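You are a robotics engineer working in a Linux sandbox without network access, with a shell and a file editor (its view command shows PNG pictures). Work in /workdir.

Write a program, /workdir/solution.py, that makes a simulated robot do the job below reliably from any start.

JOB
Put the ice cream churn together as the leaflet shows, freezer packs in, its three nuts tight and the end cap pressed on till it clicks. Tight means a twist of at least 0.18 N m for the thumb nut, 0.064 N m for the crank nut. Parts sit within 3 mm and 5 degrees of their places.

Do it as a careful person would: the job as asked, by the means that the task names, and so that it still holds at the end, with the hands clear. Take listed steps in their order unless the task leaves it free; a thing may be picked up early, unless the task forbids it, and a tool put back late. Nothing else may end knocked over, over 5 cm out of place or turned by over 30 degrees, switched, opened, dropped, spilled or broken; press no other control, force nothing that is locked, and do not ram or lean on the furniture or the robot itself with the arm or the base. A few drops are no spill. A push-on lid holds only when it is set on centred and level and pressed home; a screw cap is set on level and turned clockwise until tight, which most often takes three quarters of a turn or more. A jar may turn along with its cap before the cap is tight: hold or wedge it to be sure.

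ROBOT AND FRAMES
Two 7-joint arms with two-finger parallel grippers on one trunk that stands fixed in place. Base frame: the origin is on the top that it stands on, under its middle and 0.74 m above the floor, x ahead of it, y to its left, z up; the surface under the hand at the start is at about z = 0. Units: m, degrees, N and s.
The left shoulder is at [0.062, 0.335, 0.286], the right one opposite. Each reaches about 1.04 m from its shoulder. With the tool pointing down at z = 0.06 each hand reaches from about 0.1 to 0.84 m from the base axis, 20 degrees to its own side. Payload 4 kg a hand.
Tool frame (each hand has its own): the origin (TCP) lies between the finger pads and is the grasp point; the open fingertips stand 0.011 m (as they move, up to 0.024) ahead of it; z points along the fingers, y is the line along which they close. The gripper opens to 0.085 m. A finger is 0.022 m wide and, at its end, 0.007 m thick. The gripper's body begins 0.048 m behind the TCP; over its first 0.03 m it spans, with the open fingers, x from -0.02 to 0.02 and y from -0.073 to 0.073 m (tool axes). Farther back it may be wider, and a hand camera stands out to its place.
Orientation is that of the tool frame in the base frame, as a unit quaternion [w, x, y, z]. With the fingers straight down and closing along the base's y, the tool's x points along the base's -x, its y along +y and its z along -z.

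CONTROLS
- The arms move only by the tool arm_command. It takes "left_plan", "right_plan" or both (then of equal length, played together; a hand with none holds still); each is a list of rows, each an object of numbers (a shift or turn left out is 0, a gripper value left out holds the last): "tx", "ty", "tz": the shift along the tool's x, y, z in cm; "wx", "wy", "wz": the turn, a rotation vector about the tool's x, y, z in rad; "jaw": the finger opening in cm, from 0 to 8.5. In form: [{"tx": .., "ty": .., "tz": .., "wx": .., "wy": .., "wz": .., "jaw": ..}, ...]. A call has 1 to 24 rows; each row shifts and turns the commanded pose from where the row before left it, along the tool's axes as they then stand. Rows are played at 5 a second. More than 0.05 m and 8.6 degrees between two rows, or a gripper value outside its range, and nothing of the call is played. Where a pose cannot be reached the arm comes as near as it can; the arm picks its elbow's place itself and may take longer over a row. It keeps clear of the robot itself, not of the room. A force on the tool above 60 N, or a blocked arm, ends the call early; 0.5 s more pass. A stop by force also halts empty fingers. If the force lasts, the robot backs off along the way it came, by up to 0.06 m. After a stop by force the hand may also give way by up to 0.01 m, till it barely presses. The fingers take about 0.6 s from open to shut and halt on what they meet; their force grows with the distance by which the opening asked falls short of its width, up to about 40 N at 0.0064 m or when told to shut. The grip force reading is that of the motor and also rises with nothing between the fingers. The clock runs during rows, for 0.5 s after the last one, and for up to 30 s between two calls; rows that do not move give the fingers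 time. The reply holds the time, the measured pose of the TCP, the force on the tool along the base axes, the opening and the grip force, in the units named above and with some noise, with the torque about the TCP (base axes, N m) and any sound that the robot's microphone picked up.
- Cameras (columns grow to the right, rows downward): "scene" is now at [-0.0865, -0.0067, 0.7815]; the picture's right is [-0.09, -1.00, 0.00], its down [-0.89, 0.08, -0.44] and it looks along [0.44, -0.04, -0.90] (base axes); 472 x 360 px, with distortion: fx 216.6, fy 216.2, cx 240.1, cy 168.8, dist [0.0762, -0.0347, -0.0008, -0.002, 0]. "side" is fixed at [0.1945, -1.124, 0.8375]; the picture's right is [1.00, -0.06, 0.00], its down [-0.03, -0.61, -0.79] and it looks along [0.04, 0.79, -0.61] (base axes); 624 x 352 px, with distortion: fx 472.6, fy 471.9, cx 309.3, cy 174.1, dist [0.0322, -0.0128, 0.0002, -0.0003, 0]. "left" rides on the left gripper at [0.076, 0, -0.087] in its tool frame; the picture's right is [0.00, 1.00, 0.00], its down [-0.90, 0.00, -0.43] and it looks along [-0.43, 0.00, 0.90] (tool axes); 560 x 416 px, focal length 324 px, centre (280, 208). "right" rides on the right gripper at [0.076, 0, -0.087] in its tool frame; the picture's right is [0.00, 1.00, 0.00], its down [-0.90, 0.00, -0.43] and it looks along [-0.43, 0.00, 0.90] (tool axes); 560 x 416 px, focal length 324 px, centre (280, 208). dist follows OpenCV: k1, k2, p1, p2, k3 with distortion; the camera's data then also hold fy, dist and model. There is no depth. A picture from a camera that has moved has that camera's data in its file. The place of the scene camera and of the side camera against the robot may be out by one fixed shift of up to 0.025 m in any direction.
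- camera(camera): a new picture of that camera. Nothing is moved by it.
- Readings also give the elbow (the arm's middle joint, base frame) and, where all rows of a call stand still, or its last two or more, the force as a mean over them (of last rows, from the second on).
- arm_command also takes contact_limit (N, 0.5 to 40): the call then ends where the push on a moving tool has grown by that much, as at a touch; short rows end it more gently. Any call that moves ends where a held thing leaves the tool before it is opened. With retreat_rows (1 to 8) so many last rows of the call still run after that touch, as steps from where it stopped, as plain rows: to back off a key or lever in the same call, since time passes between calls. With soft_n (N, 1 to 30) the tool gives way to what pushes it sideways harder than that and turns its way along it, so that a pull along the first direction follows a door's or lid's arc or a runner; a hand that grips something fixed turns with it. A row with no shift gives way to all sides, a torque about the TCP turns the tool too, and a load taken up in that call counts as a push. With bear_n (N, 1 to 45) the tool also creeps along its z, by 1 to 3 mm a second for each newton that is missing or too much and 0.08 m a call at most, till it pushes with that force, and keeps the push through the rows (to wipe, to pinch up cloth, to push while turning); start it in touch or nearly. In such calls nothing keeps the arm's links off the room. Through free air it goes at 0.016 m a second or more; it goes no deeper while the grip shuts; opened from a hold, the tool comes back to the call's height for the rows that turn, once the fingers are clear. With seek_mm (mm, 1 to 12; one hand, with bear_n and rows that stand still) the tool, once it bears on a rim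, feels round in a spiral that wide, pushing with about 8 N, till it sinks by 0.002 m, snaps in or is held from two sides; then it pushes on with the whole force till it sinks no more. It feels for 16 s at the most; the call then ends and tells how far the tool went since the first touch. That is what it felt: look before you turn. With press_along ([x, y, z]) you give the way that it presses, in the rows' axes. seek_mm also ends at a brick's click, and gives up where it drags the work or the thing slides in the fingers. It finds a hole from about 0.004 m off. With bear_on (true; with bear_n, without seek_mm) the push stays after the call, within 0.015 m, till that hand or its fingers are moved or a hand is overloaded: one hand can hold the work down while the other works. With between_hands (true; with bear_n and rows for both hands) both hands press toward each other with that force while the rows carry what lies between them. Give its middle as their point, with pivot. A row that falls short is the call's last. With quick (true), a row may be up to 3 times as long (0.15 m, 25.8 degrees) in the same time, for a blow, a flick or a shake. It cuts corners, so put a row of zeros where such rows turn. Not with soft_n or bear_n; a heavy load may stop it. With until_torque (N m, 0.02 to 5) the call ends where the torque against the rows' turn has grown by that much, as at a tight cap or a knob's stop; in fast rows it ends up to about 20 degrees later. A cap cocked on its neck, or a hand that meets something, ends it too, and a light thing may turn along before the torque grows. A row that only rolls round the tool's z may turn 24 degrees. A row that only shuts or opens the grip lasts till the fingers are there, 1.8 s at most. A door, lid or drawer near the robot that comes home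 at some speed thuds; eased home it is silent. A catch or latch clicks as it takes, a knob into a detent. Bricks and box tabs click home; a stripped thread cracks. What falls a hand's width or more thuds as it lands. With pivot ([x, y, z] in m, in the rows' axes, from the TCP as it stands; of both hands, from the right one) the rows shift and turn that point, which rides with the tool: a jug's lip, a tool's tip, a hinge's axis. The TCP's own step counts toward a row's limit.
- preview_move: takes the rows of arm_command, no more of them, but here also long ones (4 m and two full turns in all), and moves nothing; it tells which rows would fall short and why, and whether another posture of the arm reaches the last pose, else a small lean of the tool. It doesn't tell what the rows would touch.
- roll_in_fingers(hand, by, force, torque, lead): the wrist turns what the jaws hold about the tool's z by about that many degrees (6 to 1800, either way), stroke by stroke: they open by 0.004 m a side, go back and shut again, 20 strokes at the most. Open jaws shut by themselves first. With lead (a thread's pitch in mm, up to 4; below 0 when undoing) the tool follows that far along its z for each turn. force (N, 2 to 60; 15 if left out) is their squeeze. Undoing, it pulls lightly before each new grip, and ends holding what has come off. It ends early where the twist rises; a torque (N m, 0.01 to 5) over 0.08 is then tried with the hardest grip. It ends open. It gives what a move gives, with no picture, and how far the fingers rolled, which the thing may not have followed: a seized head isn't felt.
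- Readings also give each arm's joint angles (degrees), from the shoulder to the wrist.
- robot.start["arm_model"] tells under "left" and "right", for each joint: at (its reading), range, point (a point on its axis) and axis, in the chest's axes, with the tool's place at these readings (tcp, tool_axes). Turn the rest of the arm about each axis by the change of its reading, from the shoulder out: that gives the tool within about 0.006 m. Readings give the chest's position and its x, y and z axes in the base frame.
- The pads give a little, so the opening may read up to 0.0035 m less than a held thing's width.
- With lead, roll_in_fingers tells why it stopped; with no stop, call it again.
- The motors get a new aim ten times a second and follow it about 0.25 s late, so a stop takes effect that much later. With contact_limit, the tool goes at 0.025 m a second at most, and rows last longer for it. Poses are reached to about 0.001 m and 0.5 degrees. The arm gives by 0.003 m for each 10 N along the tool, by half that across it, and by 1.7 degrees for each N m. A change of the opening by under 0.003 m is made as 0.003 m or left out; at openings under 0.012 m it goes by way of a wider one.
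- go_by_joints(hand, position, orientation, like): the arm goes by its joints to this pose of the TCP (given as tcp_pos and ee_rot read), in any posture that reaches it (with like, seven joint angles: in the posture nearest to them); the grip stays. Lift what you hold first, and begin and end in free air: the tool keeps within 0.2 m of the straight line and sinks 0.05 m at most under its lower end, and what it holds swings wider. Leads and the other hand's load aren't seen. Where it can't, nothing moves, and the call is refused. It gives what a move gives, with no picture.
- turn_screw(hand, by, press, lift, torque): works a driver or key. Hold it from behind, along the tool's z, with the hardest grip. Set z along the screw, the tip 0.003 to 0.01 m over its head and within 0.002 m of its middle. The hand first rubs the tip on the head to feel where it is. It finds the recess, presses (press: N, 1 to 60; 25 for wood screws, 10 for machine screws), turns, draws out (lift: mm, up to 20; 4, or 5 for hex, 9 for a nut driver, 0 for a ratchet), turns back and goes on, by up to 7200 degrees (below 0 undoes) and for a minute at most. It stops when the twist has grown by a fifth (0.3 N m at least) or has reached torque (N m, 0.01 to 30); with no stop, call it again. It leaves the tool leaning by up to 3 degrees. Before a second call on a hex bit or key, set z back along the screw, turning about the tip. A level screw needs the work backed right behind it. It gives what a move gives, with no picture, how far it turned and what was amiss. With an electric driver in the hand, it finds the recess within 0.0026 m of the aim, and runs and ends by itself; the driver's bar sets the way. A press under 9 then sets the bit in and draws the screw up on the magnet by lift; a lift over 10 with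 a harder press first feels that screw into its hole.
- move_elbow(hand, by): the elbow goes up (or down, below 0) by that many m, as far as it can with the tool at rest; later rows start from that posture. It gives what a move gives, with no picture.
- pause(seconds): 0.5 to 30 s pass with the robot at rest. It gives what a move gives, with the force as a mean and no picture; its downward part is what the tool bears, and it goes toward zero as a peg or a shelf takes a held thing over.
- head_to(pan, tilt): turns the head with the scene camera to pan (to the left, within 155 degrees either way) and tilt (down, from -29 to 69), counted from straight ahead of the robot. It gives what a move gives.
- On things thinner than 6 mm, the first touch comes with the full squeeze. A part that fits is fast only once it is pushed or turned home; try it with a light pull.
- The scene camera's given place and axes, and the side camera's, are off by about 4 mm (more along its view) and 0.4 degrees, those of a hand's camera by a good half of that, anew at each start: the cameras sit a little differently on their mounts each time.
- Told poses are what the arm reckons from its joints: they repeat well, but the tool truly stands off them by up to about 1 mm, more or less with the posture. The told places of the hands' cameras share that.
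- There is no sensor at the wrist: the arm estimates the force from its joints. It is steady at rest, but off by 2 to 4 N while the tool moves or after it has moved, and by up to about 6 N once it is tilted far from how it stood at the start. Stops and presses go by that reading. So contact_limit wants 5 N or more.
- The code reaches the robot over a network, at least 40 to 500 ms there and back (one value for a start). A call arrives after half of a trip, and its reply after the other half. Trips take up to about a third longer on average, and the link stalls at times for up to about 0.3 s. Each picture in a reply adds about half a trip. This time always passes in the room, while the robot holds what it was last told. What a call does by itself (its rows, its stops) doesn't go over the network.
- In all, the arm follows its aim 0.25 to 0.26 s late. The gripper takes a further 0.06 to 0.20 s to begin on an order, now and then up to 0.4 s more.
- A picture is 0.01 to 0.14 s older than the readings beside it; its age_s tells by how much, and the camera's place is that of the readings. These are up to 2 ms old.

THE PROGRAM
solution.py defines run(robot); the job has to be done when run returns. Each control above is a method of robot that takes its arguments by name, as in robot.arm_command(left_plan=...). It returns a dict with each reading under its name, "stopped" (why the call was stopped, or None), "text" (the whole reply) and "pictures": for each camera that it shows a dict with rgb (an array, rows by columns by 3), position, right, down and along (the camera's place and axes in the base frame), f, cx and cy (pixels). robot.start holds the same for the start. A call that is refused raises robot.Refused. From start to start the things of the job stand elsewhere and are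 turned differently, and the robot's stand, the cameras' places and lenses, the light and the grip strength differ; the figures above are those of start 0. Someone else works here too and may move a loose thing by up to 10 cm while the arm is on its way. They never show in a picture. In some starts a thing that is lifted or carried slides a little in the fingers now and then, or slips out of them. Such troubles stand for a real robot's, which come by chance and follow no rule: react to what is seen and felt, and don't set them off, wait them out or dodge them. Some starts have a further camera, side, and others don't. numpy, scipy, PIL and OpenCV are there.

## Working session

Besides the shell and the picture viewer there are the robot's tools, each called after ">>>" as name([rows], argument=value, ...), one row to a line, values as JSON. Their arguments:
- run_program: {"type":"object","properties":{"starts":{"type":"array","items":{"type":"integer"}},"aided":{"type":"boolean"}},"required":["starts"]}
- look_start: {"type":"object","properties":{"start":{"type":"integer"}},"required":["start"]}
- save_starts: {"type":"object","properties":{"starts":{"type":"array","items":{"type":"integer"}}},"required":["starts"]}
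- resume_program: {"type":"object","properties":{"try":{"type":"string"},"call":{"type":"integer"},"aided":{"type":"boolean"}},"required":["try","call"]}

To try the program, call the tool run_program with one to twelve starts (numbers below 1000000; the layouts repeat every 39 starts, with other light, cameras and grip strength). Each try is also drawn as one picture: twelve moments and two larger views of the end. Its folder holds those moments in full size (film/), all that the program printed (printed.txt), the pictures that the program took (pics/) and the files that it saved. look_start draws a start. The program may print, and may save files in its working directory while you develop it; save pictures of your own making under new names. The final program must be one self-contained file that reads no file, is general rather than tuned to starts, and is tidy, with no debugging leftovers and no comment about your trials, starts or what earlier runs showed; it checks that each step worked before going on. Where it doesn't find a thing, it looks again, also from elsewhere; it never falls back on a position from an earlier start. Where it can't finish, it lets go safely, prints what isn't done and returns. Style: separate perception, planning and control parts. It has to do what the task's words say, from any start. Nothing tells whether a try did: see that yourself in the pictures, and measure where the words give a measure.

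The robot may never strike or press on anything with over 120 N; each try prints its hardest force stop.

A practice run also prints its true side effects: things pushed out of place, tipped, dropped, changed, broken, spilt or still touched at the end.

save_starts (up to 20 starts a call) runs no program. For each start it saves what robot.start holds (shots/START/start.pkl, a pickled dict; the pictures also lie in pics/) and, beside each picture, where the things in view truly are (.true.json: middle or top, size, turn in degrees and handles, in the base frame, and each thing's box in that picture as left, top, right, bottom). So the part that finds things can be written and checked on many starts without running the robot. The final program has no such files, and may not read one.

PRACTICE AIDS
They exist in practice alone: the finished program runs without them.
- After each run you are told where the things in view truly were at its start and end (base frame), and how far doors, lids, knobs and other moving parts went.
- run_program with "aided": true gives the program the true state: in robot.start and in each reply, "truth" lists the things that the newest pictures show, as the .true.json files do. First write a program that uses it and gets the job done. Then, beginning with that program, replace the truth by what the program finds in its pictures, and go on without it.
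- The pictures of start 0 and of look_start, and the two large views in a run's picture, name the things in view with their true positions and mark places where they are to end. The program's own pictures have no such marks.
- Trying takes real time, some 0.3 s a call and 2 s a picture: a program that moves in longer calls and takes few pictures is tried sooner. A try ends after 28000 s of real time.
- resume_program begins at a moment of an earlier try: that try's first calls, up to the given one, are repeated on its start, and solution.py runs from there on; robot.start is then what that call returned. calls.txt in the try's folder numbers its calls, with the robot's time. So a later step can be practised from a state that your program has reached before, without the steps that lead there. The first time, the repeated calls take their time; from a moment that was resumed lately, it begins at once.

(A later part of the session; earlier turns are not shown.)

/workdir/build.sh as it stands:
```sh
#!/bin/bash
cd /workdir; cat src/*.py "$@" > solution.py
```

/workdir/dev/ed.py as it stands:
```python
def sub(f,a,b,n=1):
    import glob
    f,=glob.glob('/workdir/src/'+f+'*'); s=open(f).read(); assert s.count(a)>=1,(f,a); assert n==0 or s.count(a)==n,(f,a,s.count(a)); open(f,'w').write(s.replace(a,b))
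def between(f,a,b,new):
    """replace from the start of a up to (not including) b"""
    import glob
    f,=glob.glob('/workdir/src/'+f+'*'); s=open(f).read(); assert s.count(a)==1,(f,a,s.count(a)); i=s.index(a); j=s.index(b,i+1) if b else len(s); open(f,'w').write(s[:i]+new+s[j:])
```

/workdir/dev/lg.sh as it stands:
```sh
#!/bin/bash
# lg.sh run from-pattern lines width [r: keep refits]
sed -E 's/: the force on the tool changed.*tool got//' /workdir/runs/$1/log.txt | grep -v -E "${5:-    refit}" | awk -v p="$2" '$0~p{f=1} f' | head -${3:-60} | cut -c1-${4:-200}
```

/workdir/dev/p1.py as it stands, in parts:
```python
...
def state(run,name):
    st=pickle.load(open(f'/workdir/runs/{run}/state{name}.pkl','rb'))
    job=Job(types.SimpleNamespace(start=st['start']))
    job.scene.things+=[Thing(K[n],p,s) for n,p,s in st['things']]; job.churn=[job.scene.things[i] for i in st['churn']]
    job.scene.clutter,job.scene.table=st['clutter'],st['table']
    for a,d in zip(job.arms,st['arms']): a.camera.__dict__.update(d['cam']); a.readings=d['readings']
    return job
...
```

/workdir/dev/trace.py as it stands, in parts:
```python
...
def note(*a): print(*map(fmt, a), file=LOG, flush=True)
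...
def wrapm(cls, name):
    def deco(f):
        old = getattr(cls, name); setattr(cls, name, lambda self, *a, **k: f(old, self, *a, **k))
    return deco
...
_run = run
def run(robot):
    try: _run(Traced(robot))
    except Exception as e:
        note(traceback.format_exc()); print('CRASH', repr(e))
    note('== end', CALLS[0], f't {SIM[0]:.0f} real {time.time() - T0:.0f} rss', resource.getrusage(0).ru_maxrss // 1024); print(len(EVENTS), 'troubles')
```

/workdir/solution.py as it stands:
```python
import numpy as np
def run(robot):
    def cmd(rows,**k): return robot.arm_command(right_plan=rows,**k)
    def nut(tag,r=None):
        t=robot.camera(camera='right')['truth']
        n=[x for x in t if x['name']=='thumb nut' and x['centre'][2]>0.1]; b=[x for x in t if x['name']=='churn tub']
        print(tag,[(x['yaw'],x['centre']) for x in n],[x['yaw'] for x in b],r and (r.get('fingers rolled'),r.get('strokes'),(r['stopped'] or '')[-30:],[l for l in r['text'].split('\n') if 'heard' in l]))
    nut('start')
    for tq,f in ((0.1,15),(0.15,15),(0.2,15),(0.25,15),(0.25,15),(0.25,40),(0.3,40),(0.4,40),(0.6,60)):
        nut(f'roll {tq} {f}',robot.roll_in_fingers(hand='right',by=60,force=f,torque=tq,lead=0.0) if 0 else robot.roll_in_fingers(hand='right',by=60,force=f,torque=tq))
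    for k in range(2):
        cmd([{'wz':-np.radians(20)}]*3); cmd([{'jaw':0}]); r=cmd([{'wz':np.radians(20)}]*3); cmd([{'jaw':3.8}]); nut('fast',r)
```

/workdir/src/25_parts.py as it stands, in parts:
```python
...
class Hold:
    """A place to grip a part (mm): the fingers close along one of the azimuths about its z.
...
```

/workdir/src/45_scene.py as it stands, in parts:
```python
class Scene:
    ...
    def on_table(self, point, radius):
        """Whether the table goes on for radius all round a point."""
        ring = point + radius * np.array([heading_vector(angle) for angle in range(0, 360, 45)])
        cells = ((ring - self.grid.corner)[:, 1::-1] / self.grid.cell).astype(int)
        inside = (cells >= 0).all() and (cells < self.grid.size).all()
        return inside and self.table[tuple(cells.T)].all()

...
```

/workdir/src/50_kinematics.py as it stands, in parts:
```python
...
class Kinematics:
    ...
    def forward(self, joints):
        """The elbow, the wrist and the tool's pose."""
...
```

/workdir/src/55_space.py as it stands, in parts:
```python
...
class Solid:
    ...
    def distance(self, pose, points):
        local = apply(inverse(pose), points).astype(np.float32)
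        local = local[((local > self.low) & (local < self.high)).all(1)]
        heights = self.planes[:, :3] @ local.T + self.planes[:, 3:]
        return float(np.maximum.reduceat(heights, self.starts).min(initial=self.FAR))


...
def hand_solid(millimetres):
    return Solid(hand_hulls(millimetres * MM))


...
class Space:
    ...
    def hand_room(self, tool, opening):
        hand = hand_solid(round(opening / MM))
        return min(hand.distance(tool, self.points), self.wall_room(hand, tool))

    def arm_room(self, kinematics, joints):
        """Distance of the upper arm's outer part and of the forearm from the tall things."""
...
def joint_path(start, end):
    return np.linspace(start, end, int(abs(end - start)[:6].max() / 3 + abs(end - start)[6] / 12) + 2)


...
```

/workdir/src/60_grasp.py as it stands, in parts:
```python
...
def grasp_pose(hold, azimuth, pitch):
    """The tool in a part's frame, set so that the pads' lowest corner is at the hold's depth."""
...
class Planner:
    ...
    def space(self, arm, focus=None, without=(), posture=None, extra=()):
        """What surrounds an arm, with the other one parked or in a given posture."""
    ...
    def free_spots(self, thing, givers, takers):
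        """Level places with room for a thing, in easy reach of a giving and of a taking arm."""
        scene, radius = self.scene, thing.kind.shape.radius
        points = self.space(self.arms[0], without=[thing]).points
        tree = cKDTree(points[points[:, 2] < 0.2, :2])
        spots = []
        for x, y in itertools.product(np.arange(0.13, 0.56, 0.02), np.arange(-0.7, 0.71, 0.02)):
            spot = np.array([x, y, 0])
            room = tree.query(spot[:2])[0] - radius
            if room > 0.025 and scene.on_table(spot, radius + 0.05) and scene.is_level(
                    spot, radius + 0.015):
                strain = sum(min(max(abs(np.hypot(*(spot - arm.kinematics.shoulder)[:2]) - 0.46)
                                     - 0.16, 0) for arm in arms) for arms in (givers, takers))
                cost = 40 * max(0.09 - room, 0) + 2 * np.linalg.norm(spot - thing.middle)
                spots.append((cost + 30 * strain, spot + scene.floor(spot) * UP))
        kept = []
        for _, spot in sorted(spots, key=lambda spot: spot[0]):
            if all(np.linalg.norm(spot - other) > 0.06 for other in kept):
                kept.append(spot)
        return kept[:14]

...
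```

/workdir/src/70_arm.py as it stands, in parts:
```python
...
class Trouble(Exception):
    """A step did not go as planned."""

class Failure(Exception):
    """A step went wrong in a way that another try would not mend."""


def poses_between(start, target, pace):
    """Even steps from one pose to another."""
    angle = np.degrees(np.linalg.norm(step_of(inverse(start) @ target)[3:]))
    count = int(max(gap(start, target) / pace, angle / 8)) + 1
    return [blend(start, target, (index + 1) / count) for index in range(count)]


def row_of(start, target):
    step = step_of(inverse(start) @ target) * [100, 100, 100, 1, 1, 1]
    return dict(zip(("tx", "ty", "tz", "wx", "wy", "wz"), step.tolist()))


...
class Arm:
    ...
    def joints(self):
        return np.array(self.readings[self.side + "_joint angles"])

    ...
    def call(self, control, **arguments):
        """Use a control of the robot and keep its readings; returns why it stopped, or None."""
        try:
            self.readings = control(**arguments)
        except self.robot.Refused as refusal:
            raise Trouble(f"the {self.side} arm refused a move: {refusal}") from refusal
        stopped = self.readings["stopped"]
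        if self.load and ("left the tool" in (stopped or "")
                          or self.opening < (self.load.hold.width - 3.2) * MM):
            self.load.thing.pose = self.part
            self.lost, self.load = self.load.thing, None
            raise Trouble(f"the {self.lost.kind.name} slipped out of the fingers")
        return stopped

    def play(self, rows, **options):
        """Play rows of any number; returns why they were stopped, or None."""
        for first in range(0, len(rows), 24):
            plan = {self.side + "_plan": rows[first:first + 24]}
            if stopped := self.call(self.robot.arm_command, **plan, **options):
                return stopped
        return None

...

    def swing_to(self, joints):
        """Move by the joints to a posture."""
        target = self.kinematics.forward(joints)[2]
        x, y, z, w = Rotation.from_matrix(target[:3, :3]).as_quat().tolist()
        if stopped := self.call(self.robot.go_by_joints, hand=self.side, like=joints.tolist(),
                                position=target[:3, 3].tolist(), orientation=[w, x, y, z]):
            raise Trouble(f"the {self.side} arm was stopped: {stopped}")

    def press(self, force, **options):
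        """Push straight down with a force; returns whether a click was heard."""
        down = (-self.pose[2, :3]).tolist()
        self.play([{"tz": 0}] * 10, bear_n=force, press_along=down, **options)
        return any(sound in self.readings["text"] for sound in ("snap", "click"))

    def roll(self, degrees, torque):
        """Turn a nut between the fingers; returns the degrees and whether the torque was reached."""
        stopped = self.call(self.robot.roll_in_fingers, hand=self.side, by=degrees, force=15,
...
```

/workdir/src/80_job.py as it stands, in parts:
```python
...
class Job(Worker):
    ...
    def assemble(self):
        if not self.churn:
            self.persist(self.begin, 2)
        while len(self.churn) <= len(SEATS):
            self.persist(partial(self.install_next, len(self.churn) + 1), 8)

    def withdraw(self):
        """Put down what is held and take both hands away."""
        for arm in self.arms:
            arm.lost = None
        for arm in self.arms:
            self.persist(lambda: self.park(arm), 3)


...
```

```bash
cd /workdir/dev; export OMP_NUM_THREADS=1 OPENBLAS_NUM_THREADS=1; cat > tmp1.py <<'E'
from p1 import *
for z,d in ((70,14),(80,14),(85,14),(90,14),(95,20)):
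    h=Hold((0,0,z),20.8,d,None,ACROSS)
    print(z,[(p,round(hand_solid(29).distance(grasp_pose(h,90,p),PACK.shape.fine)*1000,1)) for p in (0,30,38,45,52,60,75)])
job=state('014_start17','10r'); a=job.arms[1]
print([(t.kind.name,t.middle) for t in job.scene.things if t.kind in (LEAFLET,PACK)],job.scene.wall)
sp=job.planner.space(a)
for q in np.linspace([20.4,36.2,1.6,67.9,-24.2,43.2,33.2],[-3.5,33.7,0,62.9,-17.7,56.2,20.2],4):
    e,w,t=a.kinematics.forward(np.array(q)); print(e,w,t[:3,3],t[:3,2],sp.hand_room(t,0.028),sp.arm_room(a.kinematics,q))
E
python3 tmp1.py; ./lg.sh 014_start17 "== step 10" 40 200 | grep -v close; ./lg.sh 014_start13 "== step 10" 70 200 | grep -E "plan|TROUBLE|found|inhand|grip" | cut -c1-130
```

```text
70 [(0, 4.6), (30, 4.6), (38, 4.6), (45, 4.6), (52, 4.6), (60, 4.6), (75, 4.6)]
80 [(0, 4.6), (30, 4.6), (38, 4.6), (45, 4.6), (52, 4.6), (60, 4.6), (75, 4.6)]
85 [(0, 4.6), (30, 4.6), (38, 4.6), (45, 4.6), (52, 4.6), (60, 4.6), (75, 4.6)]
90 [(0, 4.6), (30, 4.6), (38, 4.6), (45, 4.6), (52, 4.6), (60, 4.6), (75, 4.6)]
95 [(0, 4.6), (30, 4.6), (38, 4.6), (45, 4.6), (52, 4.6), (60, 4.6), (75, 4.6)]
[('leaflet', array([0.6653, 0.0584, 0.1295])), ('freezer pack', array([0.191 , 0.0268, 0.0672])), ('freezer pack', array([0.2784, 0.0131, 0.0672])), ('freezer pack', array([0.2921, 0.1004, 0.0672])), ('freezer pack', array([0.3889, 0.0615, 0.01  ]))] 0.7552688130364781
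[ 0.2931 -0.2486  0.6253] [ 0.5817 -0.1499  0.5488] [ 0.7169 -0.0154  0.3051] [ 0.4369  0.4346 -0.7875] -0.006722628456703905 0.05415489432216331
[ 0.298  -0.2828  0.6289] [ 0.6    -0.2217  0.5657] [ 0.7422 -0.1079  0.3155] [ 0.4596  0.3677 -0.8084] -0.03680455241640668 0.05504067236080563
[ 0.298  -0.3166  0.6324] [ 0.6078 -0.2951  0.5827] [ 0.7542 -0.2032  0.326 ] [ 0.4731  0.2969 -0.8295] -0.05199183327445889 0.054525903491920415
[ 0.2932 -0.3495  0.6359] [ 0.605  -0.3685  0.5997] [ 0.7524 -0.2992  0.3365] [ 0.4762  0.224  -0.8503] -0.05157247981142188 0.054956241499802154
== step 10 freezer pack call 210 t 481 real 835 rss 203
  plan right [452.5 125.5 10.3] pitch 60 hold 4 cost 10.4 to [550.0 480.0 -0.5] tilt 0 3.2s
  update v41 freezer pack True [-0.2 1.6 -0.5][-0.2 -0.3 -0.2] tilt 90.1 score 0.8
  update v42 freezer pack True [-0.0 -0.6 0.2][-0.3 -0.1 0.0] tilt 89.7 score 0.803
  plan right [452.2 126.5 10.6] pitch 60 hold 0 cost 9.77 to [550.0 480.0 -0.5] tilt 0 3.3s
  update v43 freezer pack True [-0.3 1.2 -1.1][-0.2 0.2 0.2] tilt 89.5 score 0.783
  update v44 freezer pack True [0.3 -0.9 0.4][-0.0 -0.3 -0.1] tilt 89.5 score 0.799
  plan right [452.3 126.8 10.2] pitch 60 hold 0 cost 9.81 to [550.0 480.0 -0.5] tilt 0 3.3s
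  grip 228 w 16.8 [0.1 -0.0 0.2][-0.1 -0.5 -0.1]
  # 229 arm_ r {} F [0.0 -0.7 -0.1]  stopped in row 6 (right hand): the held thing left the tool; the commanded pose is now the measured one
  TROUBLE 229 v44 the freezer pack slipped out of the fingers
  found v48 freezer pack [388.9 61.5 10.0] tilt 89.6 0.779
== step 10 freezer pack call 239 t 545 real 915 rss 204
  plan right [388.9 61.5 10.0] pitch 60 hold 0 cost 10.3 to [550.0 480.0 -0.5] tilt 0 3.2s
  update v49 freezer pack True [0.4 0.2 -0.1][-0.0 0.3 -0.0] tilt 89.7 score 0.767
  plan right [389.2 61.8 9.8] pitch 60 hold 0 cost 10.2 to [550.0 480.0 -0.5] tilt 0 3.2s
  grip 246 w 16.8 [0.0 0.4 -0.1][-0.0 -0.2 0.0]
  inhand v50 [-0.5 0.0 0.1][0.1 0.3 -0.1] sup 0.707 127
  plan left [550.0 480.0 54.8] pitch 0 hold 0 cost 2.4 final 2.4s
  # 256 go_b r {} F [1.9 -5.5 6.7]  stops so far: 1|stopped (right hand): the arm was blocked (hand on something outside); the commanded pose is now the measured one
  TROUBLE 256 v50 the right arm was stopped: stopped (right hand): the arm was blocked (hand on something outside); the commanded pose is now the measured one
  swing right [20.4 36.2 1.6 67.9 -24.2 43.2 33.2] [-3.5 33.7 -0.0 62.9 -17.7 56.2 20.2]
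== step 10 freezer pack call 256 t 597 real 992 rss 206
  plan left [550.0 480.0 54.8] pitch 0 hold 0 cost 2.4 final 2.4s
  # 257 go_b r {} F [-0.6 -1.2 2.9]  stops so far: 1
  # 258 go_b r {} F [-0.5 1.3 2.3]  stops so far: 1
  # 259 go_b l {} F [1.3 -1.8 2.1]  stops so far: 1
  update v51 freezer pack True [0.0 -0.0 0.0][0.0 -0.0 0.8] tilt 0.000802 score 0.782
  plan left [550.0 480.0 54.8] pitch 0 hold 0 cost 1.96 final 1.2s
  # 261 arm_ l {} F [0.9 -0.3 2.9]  stops so far: 1
  # 262 arm_ l {'contact_limit': 7} F [1.5 -1.0 -0.4]  stops so far: 1
  # 263 arm_ l {'contact_limit': 7} F [-0.5 -1.1 1.0]  stops so far: 1
  # 264 arm_ l {} F [-0.4 -1.1 1.2]  stops so far: 1
  grip 264 w 16.8 [-0.3 -0.4 0.3][0.1 0.5 0.1]
  # 265 arm_ l {} F [1.2 -2.0 0.6]  stops so far: 1
  # 266 go_b l {} F [1.2 -1.1 1.0]  stops so far: 1
  # 267 arm_ l {} F [0.6 0.2 -0.4]  stops so far: 1
  plan right [477.2 24.1 26.6] pitch 52 hold 1 cost 8.61 to [550.0 420.0 -0.5] tilt 0 1.9s
  plan right [477.0 25.4 27.4] pitch 52 hold 1 cost 8.11 to [550.0 420.0 -0.5] tilt 0 1.8s
  grip 224 w 20.8 [-0.2 0.3 -0.1][-0.0 -0.0 -0.1]
  REFUSED go_by_joints it found no way there; nothing moved
  TROUBLE 226 v43 the right arm refused a move: it found no way there; nothing moved
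  inhand v44 [-1.5 0.1 -0.3][0.0 -0.6 -0.0] sup 0.552 320
  plan right [550.0 -620.0 54.8] pitch 0 hold 0 cost 2.27 final 1.2s
  plan right [550.7 -623.4 54.8] pitch 0 hold 0 cost 1.79 final 1.1s
  grip 242 w 16.8 [0.3 -0.3 0.9][0.0 -0.1 -0.3]
  TROUBLE 243 v45 the freezer pack slipped out of the fingers
  found v49 freezer pack [590.7 -693.0 27.0] tilt 90.1 0.708
  plan right [590.7 -693.0 27.0] pitch 90 hold 1 cost 7.86 to [522.5 -667.9 26.7] tilt 90 2.4s
  plan right [590.8 -692.4 27.0] pitch 90 hold 1 cost 7.76 to [592.3 -584.5 27.5] tilt 91 2.6s
  grip 260 w 21.3 [-0.0 0.0 0.6][0.1 -0.1 0.1]
  inhand v51 [-0.1 0.1 -1.5][-0.2 1.5 0.0] sup 0.656 294
  plan right [550.0 -620.0 27.0] pitch 38 hold 1 cost 7.4 to [550.0 -620.0 -0.5] tilt 0 1.5s
  plan right [549.8 -619.9 27.5] pitch 38 hold 0 cost 7.49 to [550.0 -620.0 -0.5] tilt 0 2.6s
  plan right [551.8 -617.9 27.6] pitch 38 hold 0 cost 7.61 to [550.0 -620.0 -0.5] tilt 0 2.5s
  grip 284 w 16.8 [-0.2 -0.4 0.3][-0.1 -0.1 0.1]
  TROUBLE 285 v55 the freezer pack slipped out of the fingers
  found v59 freezer pack [553.4 -615.7 27.0] tilt 90 0.7
  plan right [553.4 -615.7 27.0] pitch 38 hold 1 cost 7.52 to [550.0 -620.0 -0.5] tilt 0 1.6s
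  plan right [553.9 -613.7 27.4] pitch 38 hold 0 cost 7.44 to [550.0 -620.0 -0.5] tilt 0 2.0s
  plan right [554.0 -613.7 27.5] pitch 38 hold 0 cost 7.52 to [550.0 -620.0 -0.5] tilt 0 2.2s
  grip 310 w 16.8 [0.0 -0.2 0.2][-0.1 -0.0 -0.2]
  REFUSED go_by_joints it found no way there; nothing moved
  TROUBLE 312 v63 the right arm refused a move: it found no way there; nothing moved
  REFUSED go_by_joints it found no way there; nothing moved
  TROUBLE 313 v63 the right arm refused a move: it found no way there; nothing moved
  REFUSED go_by_joints it found no way there; nothing moved
  TROUBLE 314 v63 the right arm refused a move: it found no way there; nothing moved
  inhand v64 [-1.5 0.1 0.7][1.0 -0.3 -1.3] sup 0.422 199
  plan right [550.0 -620.0 54.8] pitch 0 hold 0 cost 2.27 final 2.0s
  plan right [550.0 -620.1 54.8] pitch 0 hold 0 cost 1.84 final 1.1s
  grip 326 w 16.8 [-0.0 -0.3 1.5][-0.1 -0.1 -0.2]
  inhand v66 [0.3 -0.0 -1.6][0.1 0.0 0.3] sup 0.598 285
```

```bash
cd /workdir/dev; export OMP_NUM_THREADS=1 OPENBLAS_NUM_THREADS=1; python3 - <<'E'
from ed import *
sub('70','''class Failure(Exception):''','''class Refusal(Trouble):
    """The robot did not take a move on."""


class Failure(Exception):''')
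sub('70','raise Trouble(f"the {self.side} arm refused','raise Refusal(f"the {self.side} arm refused')
between('70','    def swing_to(','    def press(','''    def swing_to(self, joints):
        """Move by the joints to a posture; if that is refused, lead the tool along the same way."""
        target = self.kinematics.forward(joints)[2]
        x, y, z, w = Rotation.from_matrix(target[:3, :3]).as_quat().tolist()
        try:
            stopped = self.call(self.robot.go_by_joints, hand=self.side, like=joints.tolist(),
                                position=target[:3, 3].tolist(), orientation=[w, x, y, z])
        except Refusal:
            poses = [self.pose]
            for posture in joint_path(self.joints, joints)[1:]:
                poses += poses_between(poses[-1], self.kinematics.forward(posture)[2], 0.03)
            stopped = self.play([row_of(a, b) for a, b in zip(poses, poses[1:])])
        if stopped or gap(self.pose, target) > 0.02:
            raise Trouble(f"the {self.side} arm was stopped: {stopped or 'it fell short'}")

''')
sub('60',"""                cost = 40 * max(0.09 - room, 0) + 2 * np.linalg.norm(spot - thing.middle)
""","""                cost = 40 * max(0.09 - room, 0) + 2 * np.linalg.norm(spot - thing.middle)
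                cost += not scene.on_table(spot, 0.14)
""")
between('80','def run(robot):',None,'''def run(robot):
    job = Job(robot)
    try:
        job.assemble()
    except Exception as trouble:
        undone = [seat.kind.name for seat in SEATS[max(len(job.churn) - 1, 0):]]
        print(f"Stopped, because {trouble}. Not fitted: {', '.join(undone)}.")
    try:
        job.withdraw()
    except Trouble as trouble:
        print(f"The hands are not clear, because {trouble}.")
''')
E
cat >> trace.py <<'E'
@wrapm(Job, 'assemble')
def _(old, self):
    try: old(self)
    except (Trouble, Failure): raise
    except Exception: note(traceback.format_exc()); raise
E
sed -i "s/extra = \[l for l in r.get('text', '').split('\\\\n') if l and not l.startswith((/&'stops so far', 'hardest press', /" trace.py; grep -n "extra = " trace.py | cut -c1-200; python3 p1.py 4 5 9 16 2>&1 | cut -c1-200; cd ..; ./build.sh dev/trace.py; python3 -c "import ast;ast.parse(open('solution.py').read())"
```

```text
25:            extra = [l for l in r.get('text', '').split('\n') if l and not l.startswith(('stops so far', 'hardest press', 'left_', 'right_', 'time', 'chest', 'head', 'left joints', 'right joints'))
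4 freezer pack [0.46 0.02 0.01] tilt 90 left pitch 90 slope 2 open 14 cost 9.9 10.4 [0.53 0.36 0.01] ['0.38/2', '0.23/1'] 3.4s 0.2s
4 freezer pack [0.53 0.42 0.01] tilt 90 left pitch 60 slope 30 open 14 cost 8.1 10.5 [ 0.53  0.42 -0.  ] ['0.07/1', '0.18/2'] 1.5s 0.2s
4 thumb nut [0.27 0.34 0.02] tilt 0 right pitch 0 slope 0 open 14 cost 0.8 1.4 final ['0.38/4', '0.09/1'] 0.4s 0.2s
4 bushing [ 0.22 -0.41  0.02] tilt 0 left pitch 10 slope 10 open 14 cost 1.9 2.9 final ['0.38/4', '0.07/1'] 0.3s 0.2s
4 crank nut [ 0.22 -0.46  0.02] tilt 0 right pitch -20 slope 20 open 14 cost 2.6 4.7 [ 0.13 -0.14  0.  ] ['0.26/1', '0.22/1'] 0.9s 0.4s
4 holder ('right', -55, np.float64(3.9)) 0.38/1
4 end cap [ 0.17 -0.23  0.01] tilt 99 left pitch -75 slope 24 open 14 cost 8.9 9.5 [ 0.14 -0.2   0.01] ['0.29/1', '0.24/1'] 3.3s 0.1s
4 end cap [ 0.15 -0.2   0.01] tilt 99 left pitch 60 slope 39 open 8 cost 16.6 18.5 [ 0.37 -0.36  0.01] [None, '0.18/1'] 1.2s 0.5s
4 31s
5 lid [0.06 0.51 0.01] tilt 0 left pitch -20 slope 20 open 14 cost 3.2 3.4 final ['0.26/2', '0.25/2'] 0.2s 0.4s
5 freezer pack [0.15 0.28 0.01] tilt 90 right pitch -52 slope 38 open 14 cost 18.3 21.0 [ 0.53 -0.4  -0.  ] ['0.38/2', '0.26/2'] 1.5s 0.5s
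5 holder ('right', -55, np.float64(3.9)) 0.38/2
5 end cap [ 0.42 -0.28  0.01] tilt 91 right pitch 45 slope 46 open 14 cost 8.2 12.0 [ 0.41 -0.3   0.  ] ['0.38/1', '0.06/1'] 0.9s 0.1s
5 20s
9 freezer pack [0.47 0.03 0.01] tilt 90 right pitch 60 slope 30 open 14 cost 8.7 11.4 [ 0.53  0.42 -0.  ] ['0.21/1', '0.20/1'] 1.8s 0.2s
9 thumb nut [0.28 0.35 0.02] tilt 0 right pitch 10 slope 10 open 14 cost 1.2 2.7 [0.37 0.32 0.01] ['0.23/1', '0.07/1'] 1.0s 0.1s
9 bushing [ 0.18 -0.49  0.01] tilt 90 right pitch -52 slope 40 open 14 cost 9.5 11.0 [ 0.23 -0.58  0.  ] ['0.38/1', '0.06/1'] 0.9s 0.1s
9 holder ('left', -65, np.float64(4.8)) 0.38/2
9 end cap [ 0.16 -0.35  0.01] tilt 0 left pitch -20 slope 20 open 14 cost 2.9 6.0 [ 0.35 -0.42  0.01] ['0.38/2', '0.06/1'] 1.3s 0.2s
9 23s
16 lid [0.1  0.47 0.01] tilt 0 left pitch -30 slope 30 open 14 cost 3.9 5.7 [ 0.47 -0.26  0.  ] ['0.27/1', '0.31/2'] 1.0s 0.5s
16 thumb nut [0.18 0.64 0.01] tilt 12 left pitch 0 slope 12 open 14 cost 1.4 3.0 [ 0.53 -0.04  0.  ] ['0.23/1', '0.24/2'] 0.8s 0.4s
16 crank nut [ 0.19 -0.14  0.02] tilt 0 left pitch 0 slope 0 open 14 cost 0.5 2.6 [ 0.23 -0.08  0.01] ['0.29/1', '0.06/1'] 0.9s 0.1s
16 holder ('left', -65, np.float64(5.5)) 0.38/1
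16 end cap [ 0.35 -0.17  0.01] tilt 31 left pitch 10 slope 21 open 14 cost 2.1 4.2 [ 0.35 -0.2   0.  ] ['0.44/2', '0.06/1'] 1.0s 0.1s
16 25s
```

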